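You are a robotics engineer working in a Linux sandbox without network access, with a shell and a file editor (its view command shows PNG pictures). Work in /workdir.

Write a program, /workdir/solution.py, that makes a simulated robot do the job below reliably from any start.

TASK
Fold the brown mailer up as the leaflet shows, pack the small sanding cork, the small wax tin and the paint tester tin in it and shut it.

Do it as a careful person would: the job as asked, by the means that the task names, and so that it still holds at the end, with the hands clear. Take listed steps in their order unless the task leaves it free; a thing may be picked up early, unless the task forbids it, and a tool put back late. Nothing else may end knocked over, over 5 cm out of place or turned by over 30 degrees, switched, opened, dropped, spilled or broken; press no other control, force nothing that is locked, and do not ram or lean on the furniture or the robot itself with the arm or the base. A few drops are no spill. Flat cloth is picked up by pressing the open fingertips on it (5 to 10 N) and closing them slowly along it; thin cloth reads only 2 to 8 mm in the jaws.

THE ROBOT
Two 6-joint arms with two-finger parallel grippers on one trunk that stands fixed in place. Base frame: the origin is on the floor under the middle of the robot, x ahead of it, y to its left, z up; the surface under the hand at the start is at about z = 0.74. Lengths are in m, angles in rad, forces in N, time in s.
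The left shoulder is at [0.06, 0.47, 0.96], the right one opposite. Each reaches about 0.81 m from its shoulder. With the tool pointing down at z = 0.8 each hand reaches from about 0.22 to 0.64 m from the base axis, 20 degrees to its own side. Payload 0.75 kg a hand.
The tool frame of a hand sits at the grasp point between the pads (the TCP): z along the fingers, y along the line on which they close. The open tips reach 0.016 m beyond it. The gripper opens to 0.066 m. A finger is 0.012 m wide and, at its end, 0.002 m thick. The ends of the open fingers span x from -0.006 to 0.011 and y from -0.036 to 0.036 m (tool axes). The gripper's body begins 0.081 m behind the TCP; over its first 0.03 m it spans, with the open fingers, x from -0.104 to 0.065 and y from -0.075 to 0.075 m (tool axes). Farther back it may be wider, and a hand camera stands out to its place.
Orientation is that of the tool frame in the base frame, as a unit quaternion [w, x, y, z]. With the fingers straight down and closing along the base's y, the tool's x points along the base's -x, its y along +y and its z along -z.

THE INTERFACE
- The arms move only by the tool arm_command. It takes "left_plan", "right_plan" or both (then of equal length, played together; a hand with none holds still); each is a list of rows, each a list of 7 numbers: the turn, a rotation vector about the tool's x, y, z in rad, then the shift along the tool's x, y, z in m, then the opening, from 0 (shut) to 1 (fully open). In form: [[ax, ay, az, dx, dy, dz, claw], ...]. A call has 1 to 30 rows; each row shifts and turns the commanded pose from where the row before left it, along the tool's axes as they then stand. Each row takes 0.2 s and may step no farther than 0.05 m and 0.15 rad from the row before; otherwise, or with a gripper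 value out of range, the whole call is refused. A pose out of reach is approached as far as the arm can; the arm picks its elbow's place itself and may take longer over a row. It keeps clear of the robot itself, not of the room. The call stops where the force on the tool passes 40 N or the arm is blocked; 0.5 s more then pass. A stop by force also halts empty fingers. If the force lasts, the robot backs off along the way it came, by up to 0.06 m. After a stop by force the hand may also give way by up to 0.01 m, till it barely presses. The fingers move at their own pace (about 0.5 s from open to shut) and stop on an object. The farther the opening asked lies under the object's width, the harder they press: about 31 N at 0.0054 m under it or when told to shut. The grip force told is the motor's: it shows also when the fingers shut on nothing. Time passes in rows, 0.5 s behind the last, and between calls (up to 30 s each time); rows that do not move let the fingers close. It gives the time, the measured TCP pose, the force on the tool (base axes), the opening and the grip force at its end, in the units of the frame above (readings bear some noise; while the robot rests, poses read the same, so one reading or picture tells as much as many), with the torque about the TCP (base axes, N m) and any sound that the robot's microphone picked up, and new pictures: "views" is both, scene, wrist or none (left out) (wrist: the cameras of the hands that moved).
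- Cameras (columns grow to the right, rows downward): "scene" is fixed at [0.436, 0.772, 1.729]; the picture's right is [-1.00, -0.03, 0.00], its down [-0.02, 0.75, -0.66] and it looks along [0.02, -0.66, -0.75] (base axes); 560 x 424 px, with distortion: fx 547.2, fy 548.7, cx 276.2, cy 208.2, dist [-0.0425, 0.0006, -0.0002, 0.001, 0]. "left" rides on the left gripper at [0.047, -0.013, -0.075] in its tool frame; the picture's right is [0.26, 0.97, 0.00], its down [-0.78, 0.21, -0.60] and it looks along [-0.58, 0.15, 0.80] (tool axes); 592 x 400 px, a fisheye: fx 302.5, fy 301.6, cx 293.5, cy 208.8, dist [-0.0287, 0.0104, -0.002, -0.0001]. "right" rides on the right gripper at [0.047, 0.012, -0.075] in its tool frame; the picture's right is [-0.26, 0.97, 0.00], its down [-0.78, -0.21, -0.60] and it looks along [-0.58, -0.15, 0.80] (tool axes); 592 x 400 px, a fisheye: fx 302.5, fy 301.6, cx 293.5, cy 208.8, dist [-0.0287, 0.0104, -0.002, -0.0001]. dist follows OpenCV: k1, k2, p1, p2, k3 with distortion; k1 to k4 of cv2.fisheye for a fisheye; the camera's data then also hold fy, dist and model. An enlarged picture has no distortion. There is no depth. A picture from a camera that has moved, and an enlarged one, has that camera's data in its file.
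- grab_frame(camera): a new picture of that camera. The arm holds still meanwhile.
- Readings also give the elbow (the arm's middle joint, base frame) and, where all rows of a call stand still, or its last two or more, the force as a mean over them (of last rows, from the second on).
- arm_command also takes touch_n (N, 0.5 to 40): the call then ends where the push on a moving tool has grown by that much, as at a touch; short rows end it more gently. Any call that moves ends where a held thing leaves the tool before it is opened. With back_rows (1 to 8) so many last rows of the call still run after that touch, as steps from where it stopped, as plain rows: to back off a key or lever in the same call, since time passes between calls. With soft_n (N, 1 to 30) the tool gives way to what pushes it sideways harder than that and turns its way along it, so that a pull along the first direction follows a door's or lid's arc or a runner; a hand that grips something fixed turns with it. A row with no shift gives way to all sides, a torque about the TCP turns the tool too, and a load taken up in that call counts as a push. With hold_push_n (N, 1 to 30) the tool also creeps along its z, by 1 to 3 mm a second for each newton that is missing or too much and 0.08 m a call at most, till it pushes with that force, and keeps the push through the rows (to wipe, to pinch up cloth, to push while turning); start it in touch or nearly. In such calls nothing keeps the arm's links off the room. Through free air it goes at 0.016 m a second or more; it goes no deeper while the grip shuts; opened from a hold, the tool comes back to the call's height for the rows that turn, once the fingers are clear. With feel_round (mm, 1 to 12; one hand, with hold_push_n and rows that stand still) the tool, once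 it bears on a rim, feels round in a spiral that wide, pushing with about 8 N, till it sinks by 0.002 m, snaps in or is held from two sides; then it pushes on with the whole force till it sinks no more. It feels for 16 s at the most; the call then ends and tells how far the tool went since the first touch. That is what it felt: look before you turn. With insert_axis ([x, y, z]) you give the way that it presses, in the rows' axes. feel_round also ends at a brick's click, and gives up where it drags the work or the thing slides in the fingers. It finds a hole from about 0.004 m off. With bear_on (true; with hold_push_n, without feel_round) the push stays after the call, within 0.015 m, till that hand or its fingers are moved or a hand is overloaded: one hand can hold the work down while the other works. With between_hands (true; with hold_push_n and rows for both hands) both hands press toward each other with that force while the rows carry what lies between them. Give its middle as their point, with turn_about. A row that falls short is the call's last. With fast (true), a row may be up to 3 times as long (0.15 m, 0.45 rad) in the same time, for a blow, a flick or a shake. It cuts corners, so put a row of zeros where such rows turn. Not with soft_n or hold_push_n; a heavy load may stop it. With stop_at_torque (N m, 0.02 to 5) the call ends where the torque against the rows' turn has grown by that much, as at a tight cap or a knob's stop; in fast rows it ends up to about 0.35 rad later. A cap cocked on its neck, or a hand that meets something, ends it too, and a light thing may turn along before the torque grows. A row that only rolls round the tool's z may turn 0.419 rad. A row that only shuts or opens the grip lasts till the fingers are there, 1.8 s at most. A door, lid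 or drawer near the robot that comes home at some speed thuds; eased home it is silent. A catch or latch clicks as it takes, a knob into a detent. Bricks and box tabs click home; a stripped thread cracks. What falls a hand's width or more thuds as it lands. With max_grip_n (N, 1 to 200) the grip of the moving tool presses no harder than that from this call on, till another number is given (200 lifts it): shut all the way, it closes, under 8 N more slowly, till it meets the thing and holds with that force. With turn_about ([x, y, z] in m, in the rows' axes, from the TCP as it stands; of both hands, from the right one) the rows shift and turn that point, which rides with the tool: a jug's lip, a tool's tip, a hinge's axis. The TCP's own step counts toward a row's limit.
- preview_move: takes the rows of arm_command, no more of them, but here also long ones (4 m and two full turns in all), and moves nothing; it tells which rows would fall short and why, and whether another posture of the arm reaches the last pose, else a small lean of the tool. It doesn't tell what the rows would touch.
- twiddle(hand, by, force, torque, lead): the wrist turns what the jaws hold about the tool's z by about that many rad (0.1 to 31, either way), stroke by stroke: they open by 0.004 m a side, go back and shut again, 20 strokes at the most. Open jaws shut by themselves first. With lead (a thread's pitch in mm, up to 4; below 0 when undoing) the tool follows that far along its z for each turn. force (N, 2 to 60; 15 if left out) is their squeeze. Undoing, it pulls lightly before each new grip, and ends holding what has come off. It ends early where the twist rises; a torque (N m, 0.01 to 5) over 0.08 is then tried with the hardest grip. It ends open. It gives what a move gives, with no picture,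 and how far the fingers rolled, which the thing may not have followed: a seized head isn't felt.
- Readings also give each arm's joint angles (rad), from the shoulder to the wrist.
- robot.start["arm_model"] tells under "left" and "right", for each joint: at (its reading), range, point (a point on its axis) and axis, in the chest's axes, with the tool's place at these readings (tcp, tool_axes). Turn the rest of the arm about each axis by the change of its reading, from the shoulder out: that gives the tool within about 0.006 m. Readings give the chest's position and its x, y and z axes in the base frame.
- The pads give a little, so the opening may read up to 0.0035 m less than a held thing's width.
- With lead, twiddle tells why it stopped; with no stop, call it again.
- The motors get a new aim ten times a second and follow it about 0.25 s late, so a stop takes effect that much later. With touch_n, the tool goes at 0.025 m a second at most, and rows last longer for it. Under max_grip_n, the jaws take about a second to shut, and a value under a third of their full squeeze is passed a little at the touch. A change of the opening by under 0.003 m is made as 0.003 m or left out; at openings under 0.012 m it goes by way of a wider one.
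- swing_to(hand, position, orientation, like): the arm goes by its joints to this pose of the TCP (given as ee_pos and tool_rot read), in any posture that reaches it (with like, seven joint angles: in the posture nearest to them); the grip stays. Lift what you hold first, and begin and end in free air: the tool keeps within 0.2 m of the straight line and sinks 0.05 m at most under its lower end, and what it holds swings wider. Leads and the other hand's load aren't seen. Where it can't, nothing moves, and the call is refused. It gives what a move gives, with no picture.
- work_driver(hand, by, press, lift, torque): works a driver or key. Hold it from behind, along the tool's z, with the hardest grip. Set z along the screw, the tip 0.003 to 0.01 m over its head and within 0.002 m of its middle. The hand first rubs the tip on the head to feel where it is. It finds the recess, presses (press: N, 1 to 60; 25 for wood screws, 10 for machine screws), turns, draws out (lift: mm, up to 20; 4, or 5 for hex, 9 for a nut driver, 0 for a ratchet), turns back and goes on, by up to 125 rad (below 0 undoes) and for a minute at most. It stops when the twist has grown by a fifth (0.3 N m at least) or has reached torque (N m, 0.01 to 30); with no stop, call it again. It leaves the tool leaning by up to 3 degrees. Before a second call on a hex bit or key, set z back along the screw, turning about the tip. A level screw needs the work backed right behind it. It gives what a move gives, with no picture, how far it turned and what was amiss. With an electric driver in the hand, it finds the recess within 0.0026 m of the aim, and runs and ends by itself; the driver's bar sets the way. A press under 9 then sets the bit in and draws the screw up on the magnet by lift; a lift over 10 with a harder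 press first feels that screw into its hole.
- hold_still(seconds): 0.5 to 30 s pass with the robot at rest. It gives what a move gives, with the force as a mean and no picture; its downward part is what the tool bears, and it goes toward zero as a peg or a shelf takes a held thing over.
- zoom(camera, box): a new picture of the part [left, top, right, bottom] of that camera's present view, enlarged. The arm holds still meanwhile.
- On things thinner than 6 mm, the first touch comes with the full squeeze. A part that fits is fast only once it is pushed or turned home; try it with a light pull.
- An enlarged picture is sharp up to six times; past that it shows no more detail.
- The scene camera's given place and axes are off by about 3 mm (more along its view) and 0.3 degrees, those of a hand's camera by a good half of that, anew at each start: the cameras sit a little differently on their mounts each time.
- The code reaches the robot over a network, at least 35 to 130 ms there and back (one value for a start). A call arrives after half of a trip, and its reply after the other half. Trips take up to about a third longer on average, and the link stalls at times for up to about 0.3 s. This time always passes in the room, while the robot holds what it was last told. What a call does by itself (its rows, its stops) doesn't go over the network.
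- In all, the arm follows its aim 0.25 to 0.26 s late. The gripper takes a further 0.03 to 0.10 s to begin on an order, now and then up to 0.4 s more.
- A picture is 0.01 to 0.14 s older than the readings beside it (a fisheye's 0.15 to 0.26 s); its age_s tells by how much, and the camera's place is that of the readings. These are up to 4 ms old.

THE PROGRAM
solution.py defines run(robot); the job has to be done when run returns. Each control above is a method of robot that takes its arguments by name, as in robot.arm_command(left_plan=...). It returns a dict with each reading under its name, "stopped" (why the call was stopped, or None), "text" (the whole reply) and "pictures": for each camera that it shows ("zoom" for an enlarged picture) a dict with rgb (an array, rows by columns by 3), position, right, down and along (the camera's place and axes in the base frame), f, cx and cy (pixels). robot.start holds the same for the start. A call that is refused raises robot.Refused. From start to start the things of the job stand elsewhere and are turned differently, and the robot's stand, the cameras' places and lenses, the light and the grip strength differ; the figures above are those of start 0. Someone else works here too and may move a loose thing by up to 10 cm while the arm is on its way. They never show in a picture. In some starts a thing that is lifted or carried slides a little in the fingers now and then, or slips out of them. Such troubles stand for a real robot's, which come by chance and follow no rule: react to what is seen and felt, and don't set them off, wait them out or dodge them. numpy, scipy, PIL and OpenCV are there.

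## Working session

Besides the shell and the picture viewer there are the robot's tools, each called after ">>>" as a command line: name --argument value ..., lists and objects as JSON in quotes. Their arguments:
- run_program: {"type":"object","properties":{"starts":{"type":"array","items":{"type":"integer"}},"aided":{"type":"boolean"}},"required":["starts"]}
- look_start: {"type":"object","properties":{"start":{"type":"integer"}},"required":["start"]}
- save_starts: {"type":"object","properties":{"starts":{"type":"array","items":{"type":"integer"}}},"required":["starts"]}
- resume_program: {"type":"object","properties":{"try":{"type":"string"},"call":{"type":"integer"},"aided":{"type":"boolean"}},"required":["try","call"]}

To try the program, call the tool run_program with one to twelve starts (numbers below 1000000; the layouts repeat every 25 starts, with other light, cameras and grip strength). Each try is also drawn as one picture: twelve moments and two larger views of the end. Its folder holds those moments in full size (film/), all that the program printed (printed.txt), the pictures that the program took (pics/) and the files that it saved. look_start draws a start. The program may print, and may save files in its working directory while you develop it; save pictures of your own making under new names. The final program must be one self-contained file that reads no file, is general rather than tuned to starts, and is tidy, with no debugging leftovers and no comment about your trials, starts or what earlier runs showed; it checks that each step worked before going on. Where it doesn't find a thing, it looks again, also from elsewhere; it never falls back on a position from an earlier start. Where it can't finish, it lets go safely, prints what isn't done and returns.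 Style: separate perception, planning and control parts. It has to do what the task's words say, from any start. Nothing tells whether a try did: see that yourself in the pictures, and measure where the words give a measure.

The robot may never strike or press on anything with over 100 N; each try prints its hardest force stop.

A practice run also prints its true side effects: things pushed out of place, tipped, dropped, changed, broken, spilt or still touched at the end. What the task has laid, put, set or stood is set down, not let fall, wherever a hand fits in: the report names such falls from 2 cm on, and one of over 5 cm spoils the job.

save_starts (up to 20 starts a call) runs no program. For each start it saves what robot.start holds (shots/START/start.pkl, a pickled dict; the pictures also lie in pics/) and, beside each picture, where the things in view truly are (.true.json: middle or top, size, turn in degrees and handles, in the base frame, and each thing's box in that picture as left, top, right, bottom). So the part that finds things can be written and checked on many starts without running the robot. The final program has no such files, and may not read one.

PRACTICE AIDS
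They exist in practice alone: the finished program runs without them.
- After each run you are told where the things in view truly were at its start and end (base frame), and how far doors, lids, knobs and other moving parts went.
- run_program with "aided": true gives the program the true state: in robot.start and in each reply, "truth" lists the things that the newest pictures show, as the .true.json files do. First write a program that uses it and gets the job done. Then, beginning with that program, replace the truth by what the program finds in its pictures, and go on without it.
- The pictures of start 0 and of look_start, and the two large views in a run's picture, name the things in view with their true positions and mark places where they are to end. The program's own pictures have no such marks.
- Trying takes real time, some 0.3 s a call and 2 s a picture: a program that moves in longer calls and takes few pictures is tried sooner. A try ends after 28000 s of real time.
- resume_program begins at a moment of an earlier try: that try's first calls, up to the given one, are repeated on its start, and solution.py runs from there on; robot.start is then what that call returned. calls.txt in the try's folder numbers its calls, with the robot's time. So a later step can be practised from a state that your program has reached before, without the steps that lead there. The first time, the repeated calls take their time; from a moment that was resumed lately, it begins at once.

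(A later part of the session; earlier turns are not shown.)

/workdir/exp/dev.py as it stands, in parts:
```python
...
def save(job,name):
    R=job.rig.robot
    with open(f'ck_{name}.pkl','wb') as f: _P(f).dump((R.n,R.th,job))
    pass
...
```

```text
truly, at the start (base frame, m): brown mailer middle [0.399, -0.177, 0.741], turned -128.0 degrees; small sanding cork middle [0.375, 0.121, 0.749], turned -2.0 degrees; brown mailer inside top [0.402, -0.18, 0.743], turned -128.0 degrees; small wax tin middle [0.506, 0.077, 0.75], turned -153.0 degrees; paint tester tin middle [0.277, 0.132, 0.753], turned -132.0 degrees; brown mailer right outer wall middle [0.326, -0.27, 0.741], turned to -0.0 degrees (shut 90.0, open 0.0); brown mailer front wall middle [0.334, -0.126, 0.741], turned to 0.0 degrees (shut 90.0, open 0.0); brown mailer right front ear middle [0.267, -0.212, 0.741], turned to -0.0 degrees (shut 90.0, open 0.0); brown mailer right wall top middle [0.306, -0.295, 0.741], turned to 0.0 degrees (shut 90.0, open 0.0); brown mailer back wall middle [0.464, -0.229, 0.741], turned to -0.0 degrees (shut 90.0, open 0.0); brown mailer right back ear middle [0.396, -0.313, 0.741], turned to 0.0 degrees (shut 90.0, open 0.0); brown mailer right inner wall middle [0.286, -0.32, 0.741], turned to 0.0 degrees (shut 90.0, open 0.0); brown mailer left outer wall middle [0.472, -0.085, 0.741], turned to -0.0 degrees (shut 90.0, open 0.0); brown mailer left front ear middle [0.402, -0.042, 0.741], turned to -0.0 degrees (shut 90.0, open 0.0); brown mailer right lid wing middle [0.467, -0.357, 0.741], turned to 0.0 degrees (shut 90.0, open 0.0); brown mailer lid middle [0.528, -0.279, 0.741], turned to -0.0 degrees (shut 90.0, open 0.0)
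truly, at the end (base frame, m): brown mailer left wall top middle [0.428, 0.114, 0.799], turned to 90.6 degrees (shut 90.0, open 0.0); brown mailer left outer wall middle [0.428, 0.117, 0.771], turned to 89.5 degrees (shut 90.0, open 0.0); brown mailer left lid wing middle [0.429, 0.103, 0.776], turned to 95.6 degrees (shut 90.0, open 0.0); brown mailer left inner wall middle [0.428, 0.11, 0.771], turned to 88.7 degrees (shut 90.0, open 0.0); brown mailer right wall top middle [0.42, -0.056, 0.8], turned to 87.7 degrees (shut 90.0, open 0.0); brown mailer right outer wall middle [0.42, -0.06, 0.771], turned to 89.5 degrees (shut 90.0, open 0.0); brown mailer lid middle [0.425, 0.029, 0.797], turned to 91.5 degrees (shut 90.0, open 0.0); brown mailer right inner wall middle [0.42, -0.053, 0.771], turned to 91.6 degrees (shut 90.0, open 0.0); brown mailer right lid wing middle [0.421, -0.046, 0.776], turned to 94.8 degrees (shut 90.0, open 0.0); brown mailer front wall middle [0.37, 0.031, 0.77], turned to 89.4 degrees (shut 90.0, open 0.0); brown mailer tuck flap middle [0.373, 0.031, 0.769], turned to 88.1 degrees (shut 90.0, open 0.0); brown mailer back wall middle [0.477, 0.026, 0.771], turned to 91.0 degrees (shut 90.0, open 0.0); gilt ornament middle [0.505, 0.405, 0.746], turned 0.0 degrees; white china knob middle [0.472, 0.489, 0.752], turned -90.0 degrees; white china knob middle [0.53, 0.489, 0.752], turned -90.0 degrees; leaflet middle [0.768, -0.174, 0.873], turned -94.0 degrees
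truly, parts that move: brown mailer right outer wall turns from 90 (shut) to 0 (open) degrees: -0 at the start, -0.1 to 90.5 on the way, 89.5 at the end; brown mailer front wall turns from 90 (shut) to 0 (open) degrees: 0 at the start, 0 to 140.7 on the way, 89.4 at the end; brown mailer right front ear turns from 90 (shut) to 0 (open) degrees: -0 at the start, -17.5 to 169.6 on the way, 89.5 at the end; brown mailer right wall top turns from 90 (shut) to 0 (open) degrees: 0 at the start, 0 to 99.2 on the way, 87.7 at the end; brown mailer back wall turns from 90 (shut) to 0 (open) degrees: -0 at the start, -0 to 141.3 on the way, 91 at the end; brown mailer right back ear turns from 90 (shut) to 0 (open) degrees: 0 at the start, -17.8 to 168.8 on the way, 89.5 at the end; brown mailer right inner wall turns from 90 (shut) to 0 (open) degrees: 0 at the start, 0 to 100.3 on the way, 91.6 at the end; brown mailer left outer wall turns from 90 (shut) to 0 (open) degrees: -0 at the start, -0.9 to 90.5 on the way, 89.5 at the end
The mailer is folded, packed and shut.

start 246: the program ran to its end; ended at 1348 s after 761 calls; force stops 0; side effects: none; picture: runs/086_start246/film.png
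truly, at the start (base frame, m): brown mailer middle [0.415, -0.153, 0.742], turned -175.0 degrees; small sanding cork middle [0.412, 0.106, 0.749], turned 56.0 degrees; brown mailer inside top [0.416, -0.157, 0.743], turned -175.0 degrees; small wax tin middle [0.311, 0.18, 0.75], turned 62.0 degrees; paint tester tin middle [0.422, 0.195, 0.753], turned 126.0 degrees; brown mailer right outer wall middle [0.298, -0.163, 0.742], turned to -0.0 degrees (shut 90.0, open 0.0); brown mailer right wall top middle [0.266, -0.166, 0.742], turned to -0.0 degrees (shut 90.0, open 0.0); brown mailer right front ear middle [0.301, -0.081, 0.742], turned to 0.0 degrees (shut 90.0, open 0.0); brown mailer right back ear middle [0.314, -0.244, 0.742], turned to -0.0 degrees (shut 90.0, open 0.0); brown mailer right inner wall middle [0.234, -0.168, 0.742], turned to -0.0 degrees (shut 90.0, open 0.0); brown mailer front wall middle [0.409, -0.071, 0.742], turned to -0.0 degrees (shut 90.0, open 0.0); brown mailer back wall middle [0.422, -0.236, 0.742], turned to -0.0 degrees (shut 90.0, open 0.0); brown mailer right lid wing middle [0.331, -0.326, 0.742], turned to -0.0 degrees (shut 90.0, open 0.0); brown mailer lid middle [0.429, -0.317, 0.742], turned to 0.0 degrees (shut 90.0, open 0.0); brown mailer left outer wall middle [0.533, -0.144, 0.742], turned to -0.0 degrees (shut 90.0, open 0.0); brown mailer left front ear middle [0.517, -0.063, 0.742], turned to -0.0 degrees (shut 90.0, open 0.0)
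truly, at the end (base frame, m): brown mailer middle [0.426, 0.03, 0.741], turned -93.0 degrees; brown mailer left wall top middle [0.431, 0.115, 0.8], turned to 89.9 degrees (shut 90.0, open 0.0); brown mailer left outer wall middle [0.431, 0.118, 0.771], turned to 89.5 degrees (shut 90.0, open 0.0); brown mailer left lid wing middle [0.431, 0.106, 0.776], turned to 92.4 degrees (shut 90.0, open 0.0); brown mailer left inner wall middle [0.431, 0.111, 0.771], turned to 89.4 degrees (shut 90.0, open 0.0); brown mailer right wall top middle [0.422, -0.055, 0.8], turned to 90.0 degrees (shut 90.0, open 0.0); brown mailer right outer wall middle [0.422, -0.059, 0.771], turned to 89.5 degrees (shut 90.0, open 0.0); brown mailer right inner wall middle [0.422, -0.051, 0.771], turned to 89.3 degrees (shut 90.0, open 0.0); brown mailer right lid wing middle [0.423, -0.046, 0.776], turned to 93.2 degrees (shut 90.0, open 0.0); brown mailer lid middle [0.427, 0.03, 0.797], turned to 91.4 degrees (shut 90.0, open 0.0); brown mailer front wall middle [0.372, 0.033, 0.77], turned to 89.3 degrees (shut 90.0, open 0.0); brown mailer tuck flap middle [0.375, 0.033, 0.769], turned to 88.1 degrees (shut 90.0, open 0.0); brown mailer back wall middle [0.48, 0.027, 0.771], turned to 91.1 degrees (shut 90.0, open 0.0); gilt ornament middle [0.555, 0.455, 0.746], turned 0.0 degrees; white china knob middle [0.522, 0.539, 0.752], turned -90.0 degrees; leaflet middle [0.783, -0.146, 0.873], turned -89.0 degrees
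truly, parts that move: brown mailer right outer wall turns from 90 (shut) to 0 (open) degrees: -0 at the start, -0.2 to 90.5 on the way, 89.5 at the end; brown mailer right wall top turns from 90 (shut) to 0 (open) degrees: -0 at the start, -0 to 99.3 on the way, 90 at the end; brown mailer right front ear turns from 90 (shut) to 0 (open) degrees: 0 at the start, -17.9 to 169.1 on the way, 89.5 at the end; brown mailer right back ear turns from 90 (shut) to 0 (open) degrees: -0 at the start, -14.4 to 172 on the way, 89.5 at the end; brown mailer right inner wall turns from 90 (shut) to 0 (open) degrees: -0 at the start, -0 to 99.8 on the way, 89.3 at the end; brown mailer front wall turns from 90 (shut) to 0 (open) degrees: -0 at the start, -0 to 140.5 on the way, 89.3 at the end; brown mailer back wall turns from 90 (shut) to 0 (open) degrees: -0 at the start, -0 to 140.3 on the way, 91.1 at the end; brown mailer right lid wing turns from 90 (shut) to 0 (open) degrees: -0 at the start, -0.6 to 170.7 on the way, 93.2 at the end
The mailer is folded, packed and shut.

start 247: the program ran to its end; ended at 1268 s after 756 calls; force stops 0; side effects: none; picture: runs/086_start247/film.png
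truly, at the start (base frame, m): brown mailer middle [0.339, -0.079, 0.742], turned -51.0 degrees; small sanding cork middle [0.352, 0.291, 0.749], turned -104.0 degrees; brown mailer inside top [0.342, -0.077, 0.743], turned -51.0 degrees; small wax tin middle [0.464, 0.268, 0.75], turned -168.0 degrees; paint tester tin middle [0.629, 0.188, 0.753], turned 5.0 degrees; brown mailer left lid wing middle [0.405, 0.101, 0.742], turned to -0.0 degrees (shut 90.0, open 0.0); brown mailer back wall middle [0.403, -0.027, 0.742], turned to -0.1 degrees (shut 90.0, open 0.0); brown mailer left back ear middle [0.334, 0.057, 0.742], turned to -0.0 degrees (shut 90.0, open 0.0); brown mailer front wall middle [0.275, -0.131, 0.742], turned to -0.0 degrees (shut 90.0, open 0.0); brown mailer left outer wall middle [0.265, 0.012, 0.742], turned to -0.0 degrees (shut 90.0, open 0.0); brown mailer right outer wall middle [0.413, -0.17, 0.742], turned to -0.0 degrees (shut 90.0, open 0.0); brown mailer right back ear middle [0.471, -0.112, 0.742], turned to -0.0 degrees (shut 90.0, open 0.0); brown mailer lid middle [0.466, 0.025, 0.742], turned to -0.0 degrees (shut 90.0, open 0.0); brown mailer left wall top middle [0.244, 0.037, 0.742], turned to -0.0 degrees (shut 90.0, open 0.0); brown mailer left front ear middle [0.207, -0.046, 0.742], turned to -0.0 degrees (shut 90.0, open 0.0); brown mailer left inner wall middle [0.224, 0.062, 0.742], turned to -0.0 degrees (shut 90.0, open 0.0)
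truly, at the end (base frame, m): brown mailer middle [0.423, 0.026, 0.741], turned -93.0 degrees; brown mailer left wall top middle [0.427, 0.111, 0.799], turned to 90.9 degrees (shut 90.0, open 0.0); brown mailer left front ear middle [0.397, 0.112, 0.769], turned to 89.5 degrees (shut 90.0, open 0.0); brown mailer right wall top middle [0.419, -0.059, 0.8], turned to 84.5 degrees (shut 90.0, open 0.0); brown mailer left lid wing middle [0.428, 0.101, 0.776], turned to 94.2 degrees (shut 90.0, open 0.0); brown mailer left outer wall middle [0.427, 0.114, 0.771], turned to 89.5 degrees (shut 90.0, open 0.0); brown mailer left inner wall middle [0.427, 0.107, 0.771], turned to 88.4 degrees (shut 90.0, open 0.0); brown mailer front wall middle [0.369, 0.028, 0.77], turned to 89.4 degrees (shut 90.0, open 0.0); brown mailer tuck flap middle [0.372, 0.028, 0.769], turned to 88.1 degrees (shut 90.0, open 0.0); brown mailer lid middle [0.424, 0.026, 0.797], turned to 91.5 degrees (shut 90.0, open 0.0); brown mailer right outer wall middle [0.419, -0.063, 0.771], turned to 89.6 degrees (shut 90.0, open 0.0); brown mailer right lid wing middle [0.42, -0.05, 0.776], turned to 93.9 degrees (shut 90.0, open 0.0); brown mailer right inner wall middle [0.419, -0.055, 0.772], turned to 94.7 degrees (shut 90.0, open 0.0); brown mailer back wall middle [0.477, 0.023, 0.771], turned to 91.0 degrees (shut 90.0, open 0.0)
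truly, parts that move: brown mailer left lid wing turns from 90 (shut) to 0 (open) degrees: -0 at the start, -1.2 to 171 on the way, 94.2 at the end; brown mailer back wall turns from 90 (shut) to 0 (open) degrees: -0.1 at the start, -0.1 to 141.3 on the way, 91 at the end; brown mailer left back ear turns from 90 (shut) to 0 (open) degrees: -0 at the start, -1 to 169.1 on the way, 89.5 at the end; brown mailer front wall turns from 90 (shut) to 0 (open) degrees: -0 at the start, -0 to 140.5 on the way, 89.4 at the end; brown mailer left outer wall turns from 90 (shut) to 0 (open) degrees: -0 at the start, -1.1 to 90.6 on the way, 89.5 at the end; brown mailer right outer wall turns from 90 (shut) to 0 (open) degrees: -0 at the start, -0.3 to 90.5 on the way, 89.6 at the end; brown mailer right back ear turns from 90 (shut) to 0 (open) degrees: -0 at the start, -16.8 to 171 on the way, 90.1 at the end; brown mailer lid turns from 90 (shut) to 0 (open) degrees: -0 at the start, -2.8 to 91.5 on the way, 91.5 at the end
The mailer is folded, packed and shut.

start 248: the program ran to its end; ended at 1350 s after 786 calls; force stops 0; side effects: none; picture: runs/086_start248/film.png
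truly, at the start (base frame, m): brown mailer middle [0.448, -0.099, 0.742], turned 132.0 degrees; small sanding cork middle [0.575, 0.098, 0.749], turned -85.0 degrees; brown mailer inside top [0.445, -0.102, 0.743], turned 132.0 degrees; small wax tin middle [0.301, 0.217, 0.75], turned -56.0 degrees; paint tester tin middle [0.389, 0.148, 0.753], turned 45.0 degrees; brown mailer right back ear middle [0.315, -0.073, 0.742], turned to -0.0 degrees (shut 90.0, open 0.0); brown mailer back wall middle [0.386, -0.155, 0.742], turned to -0.0 degrees (shut 90.0, open 0.0); brown mailer right lid wing middle [0.26, -0.136, 0.742], turned to -0.0 degrees (shut 90.0, open 0.0); brown mailer lid middle [0.326, -0.209, 0.742], turned to 0.0 degrees (shut 90.0, open 0.0); brown mailer right outer wall middle [0.37, -0.012, 0.742], turned to -0.0 degrees (shut 90.0, open 0.0); brown mailer right wall top middle [0.349, 0.012, 0.742], turned to -0.0 degrees (shut 90.0, open 0.0); brown mailer right inner wall middle [0.328, 0.036, 0.742], turned to -0.0 degrees (shut 90.0, open 0.0); brown mailer tuck flap middle [0.268, -0.26, 0.741], turned to 0.0 degrees (shut 90.0, open 0.0); brown mailer left back ear middle [0.46, -0.235, 0.742], turned to -0.0 degrees (shut 90.0, open 0.0); brown mailer left lid wing middle [0.39, -0.283, 0.742], turned to -0.0 degrees (shut 90.0, open 0.0); brown mailer right front ear middle [0.437, 0.036, 0.742], turned to -0.0 degrees (shut 90.0, open 0.0)
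truly, at the end (base frame, m): brown mailer middle [0.427, 0.032, 0.741], turned -94.0 degrees; brown mailer left wall top middle [0.433, 0.117, 0.8], turned to 85.2 degrees (shut 90.0, open 0.0); brown mailer left outer wall middle [0.433, 0.12, 0.771], turned to 89.5 degrees (shut 90.0, open 0.0); brown mailer left lid wing middle [0.433, 0.107, 0.776], turned to 94.3 degrees (shut 90.0, open 0.0); brown mailer left inner wall middle [0.432, 0.113, 0.772], turned to 94.0 degrees (shut 90.0, open 0.0); brown mailer right wall top middle [0.422, -0.053, 0.8], turned to 88.7 degrees (shut 90.0, open 0.0); brown mailer right outer wall middle [0.421, -0.057, 0.771], turned to 89.5 degrees (shut 90.0, open 0.0); brown mailer lid middle [0.428, 0.032, 0.797], turned to 91.4 degrees (shut 90.0, open 0.0); brown mailer right inner wall middle [0.422, -0.049, 0.771], turned to 90.5 degrees (shut 90.0, open 0.0); brown mailer right lid wing middle [0.423, -0.044, 0.776], turned to 92.3 degrees (shut 90.0, open 0.0); brown mailer front wall middle [0.373, 0.035, 0.77], turned to 89.4 degrees (shut 90.0, open 0.0); brown mailer tuck flap middle [0.376, 0.035, 0.769], turned to 88.1 degrees (shut 90.0, open 0.0); brown mailer back wall middle [0.48, 0.028, 0.771], turned to 91.0 degrees (shut 90.0, open 0.0); gilt ornament middle [0.555, 0.455, 0.746], turned 0.0 degrees; white china knob middle [0.522, 0.539, 0.752], turned -90.0 degrees; white china knob middle [0.58, 0.539, 0.752], turned -90.0 degrees
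truly, parts that move: brown mailer right back ear turns from 90 (shut) to 0 (open) degrees: -0 at the start, -17.3 to 168.4 on the way, 89.5 at the end; brown mailer back wall turns from 90 (shut) to 0 (open) degrees: -0 at the start, -0.1 to 141.2 on the way, 91 at the end; brown mailer right lid wing turns from 90 (shut) to 0 (open) degrees: -0 at the start, -1.3 to 172 on the way, 92.3 at the end; brown mailer lid turns from 90 (shut) to 0 (open) degrees: 0 at the start, -2.8 to 91.5 on the way, 91.4 at the end; brown mailer right outer wall turns from 90 (shut) to 0 (open) degrees: -0 at the start, -0.9 to 90.5 on the way, 89.5 at the end; brown mailer right wall top turns from 90 (shut) to 0 (open) degrees: -0 at the start, -0 to 99 on the way, 88.7 at the end; brown mailer right inner wall turns from 90 (shut) to 0 (open) degrees: -0 at the start, -0 to 109.2 on the way, 90.5 at the end; brown mailer tuck flap turns from 90 (shut) to 0 (open) degrees: 0 at the start, 0 to 119.1 on the way, 88.1 at the end
The mailer is folded, packed and shut.
```

```bash
cd /workdir && cat old/src_086/*.py | diff - solution.py && echo SAME; wc -l solution.py; cat tools/inside.py; python3 tools/inside.py 086; ls runs | tail -15
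```

```text
SAME
2264 solution.py
# per try: the packed box (hands' look after the right wing) and the last picture
import sys,glob
from PIL import Image,ImageDraw
ds=sorted(glob.glob(f'/workdir/runs/{sys.argv[1]}*')); W,H=230,230
M=Image.new('RGB',(W*8,H*((len(ds)+3)//4)))
for i,d in enumerate(ds):
    n=lambda f:int(f.split('/')[-1].split('_')[0])
    L=sorted(glob.glob(d+'/pics/*_left.png'),key=n); Rn={n(f) for f in glob.glob(d+'/pics/*_right.png')}
    both=[f for f in L if n(f)+1 in Rn]
    for k,f in enumerate(both[-2:]):
        im=Image.open(f).convert('RGB').crop((195,50,195+W,50+H)); ImageDraw.Draw(im).text((3,3),d.split('start')[-1]+' '+str(n(f)),fill=(255,0,0)); M.paste(im,((2*(i%4)+k)*W,i//4*H))
M.save('/workdir/view/a.png')
085_start462
085_start463
085_start464
086_start237
086_start238
086_start239
086_start240
086_start241
086_start242
086_start243
086_start244
086_start245
086_start246
086_start247
086_start248
```

View /workdir/view/a.png

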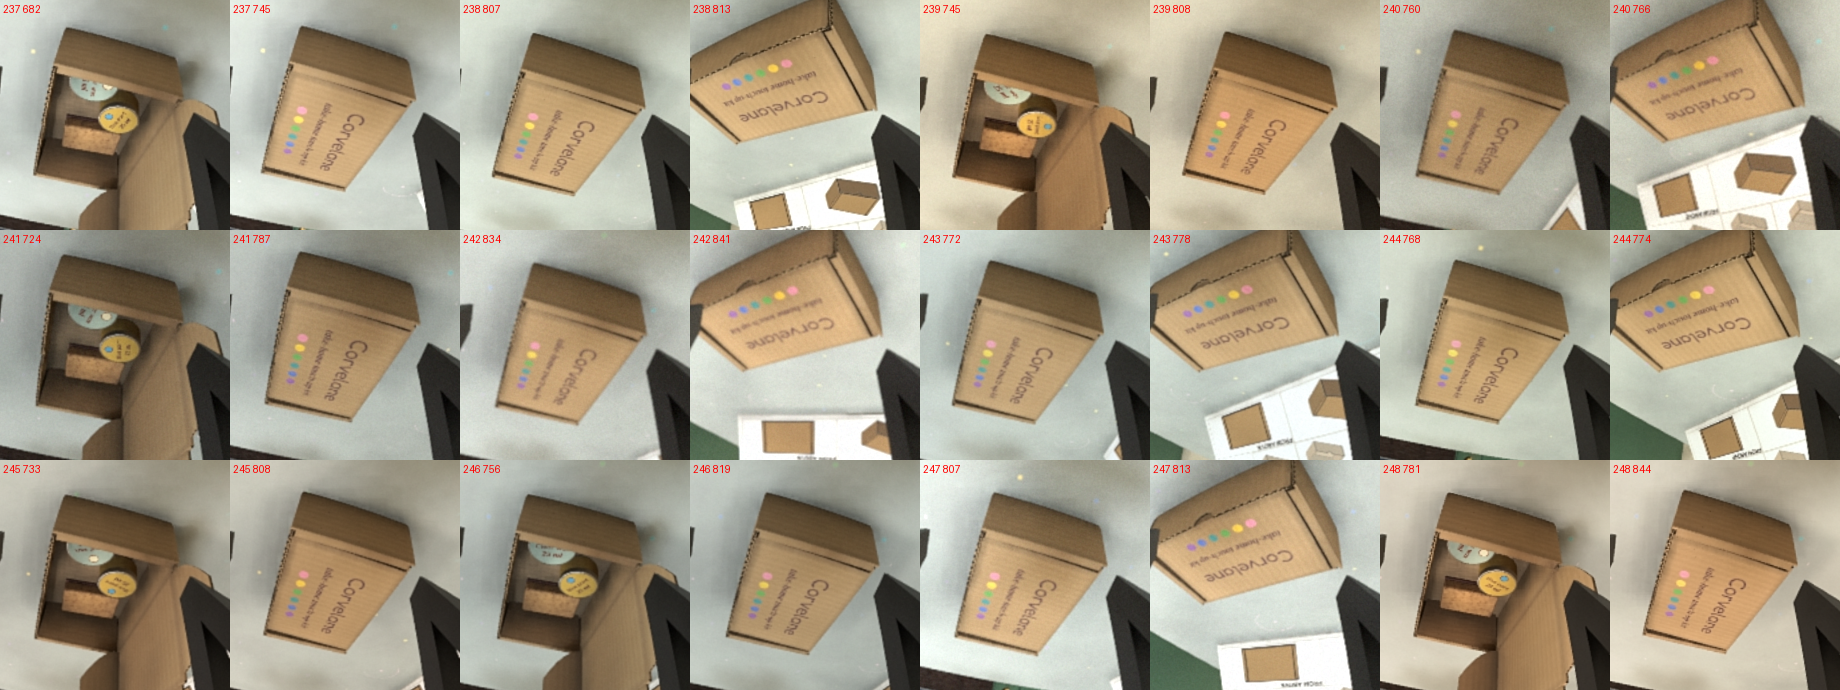

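```bash
cd /workdir && ls runs/086_start242; cat runs/086_start242/printed.txt; for d in runs/086*; do echo $d: $(cat $d/printed.txt | tr '\n' '|'); done
```

```text
calls.txt
film
film.png
pics
printed.txt
solution.py
While trying to pack the wax tin: stopped in row 9 (left hand): the held thing left the tool; the commanded pose is now the measured one.
While trying to pack the wax tin: stopped in row 13 (left hand): the held thing left the tool; the commanded pose is now the measured one.
The mailer is folded, packed and shut.
runs/086_start237: The mailer is folded, packed and shut.|
runs/086_start238: The mailer is folded, packed and shut.|
runs/086_start239: The mailer is folded, packed and shut.|
runs/086_start240: The mailer is folded, packed and shut.|
runs/086_start241: The mailer is folded, packed and shut.|
runs/086_start242: While trying to pack the wax tin: stopped in row 9 (left hand): the held thing left the tool; the commanded pose is now the measured one.|While trying to pack the wax tin: stopped in row 13 (left hand): the held thing left the tool; the commanded pose is now the measured one.|The mailer is folded, packed and shut.|
runs/086_start243: The mailer is folded, packed and shut.|
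runs/086_start244: The mailer is folded, packed and shut.|
runs/086_start245: The mailer is folded, packed and shut.|
runs/086_start246: The mailer is folded, packed and shut.|
runs/086_start247: The mailer is folded, packed and shut.|
runs/086_start248: The mailer is folded, packed and shut.|
```

```bash
cd /workdir && cat > tools/inside2.py <<'EOF'
import glob
from PIL import Image,ImageDraw
W=230
ss=[238,240,242,243,244,247]
M=Image.new('RGB',(W*2*3,W*2*2))
for i,s in enumerate(ss):
    d=f'/workdir/runs/086_start{s}'
    n=lambda f:int(f.split('/')[-1].split('_')[0])
    L=sorted(glob.glob(d+'/pics/*_left.png'),key=n); Rn={n(f) for f in glob.glob(d+'/pics/*_right.png')}
    f=[f for f in L if n(f)+1 in Rn][-3]
    im=Image.open(f).convert('RGB').crop((195,50,195+W,50+W)).resize((2*W,2*W),Image.LANCZOS)
    ImageDraw.Draw(im).text((3,3),f'{s} {n(f)}',fill=(255,0,0)); M.paste(im,(i%3*2*W,i//3*2*W))
M.save('/workdir/view/b.png')
EOF
python3 tools/inside2.py; for d in runs/086*; do cmp $d/solution.py solution.py; done; echo checked
```

```text
checked
```

View /workdir/view/b.png

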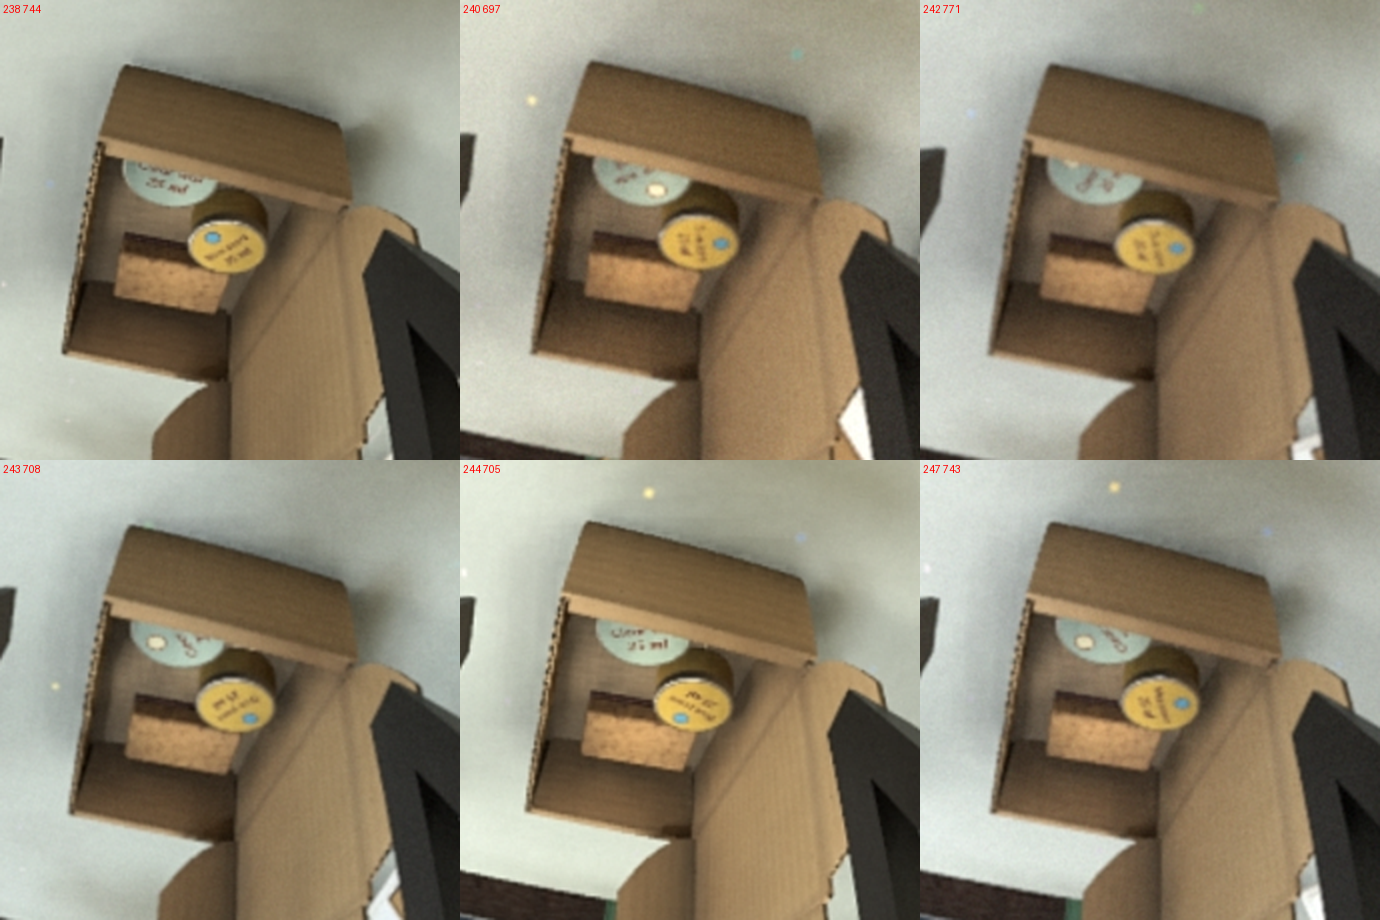

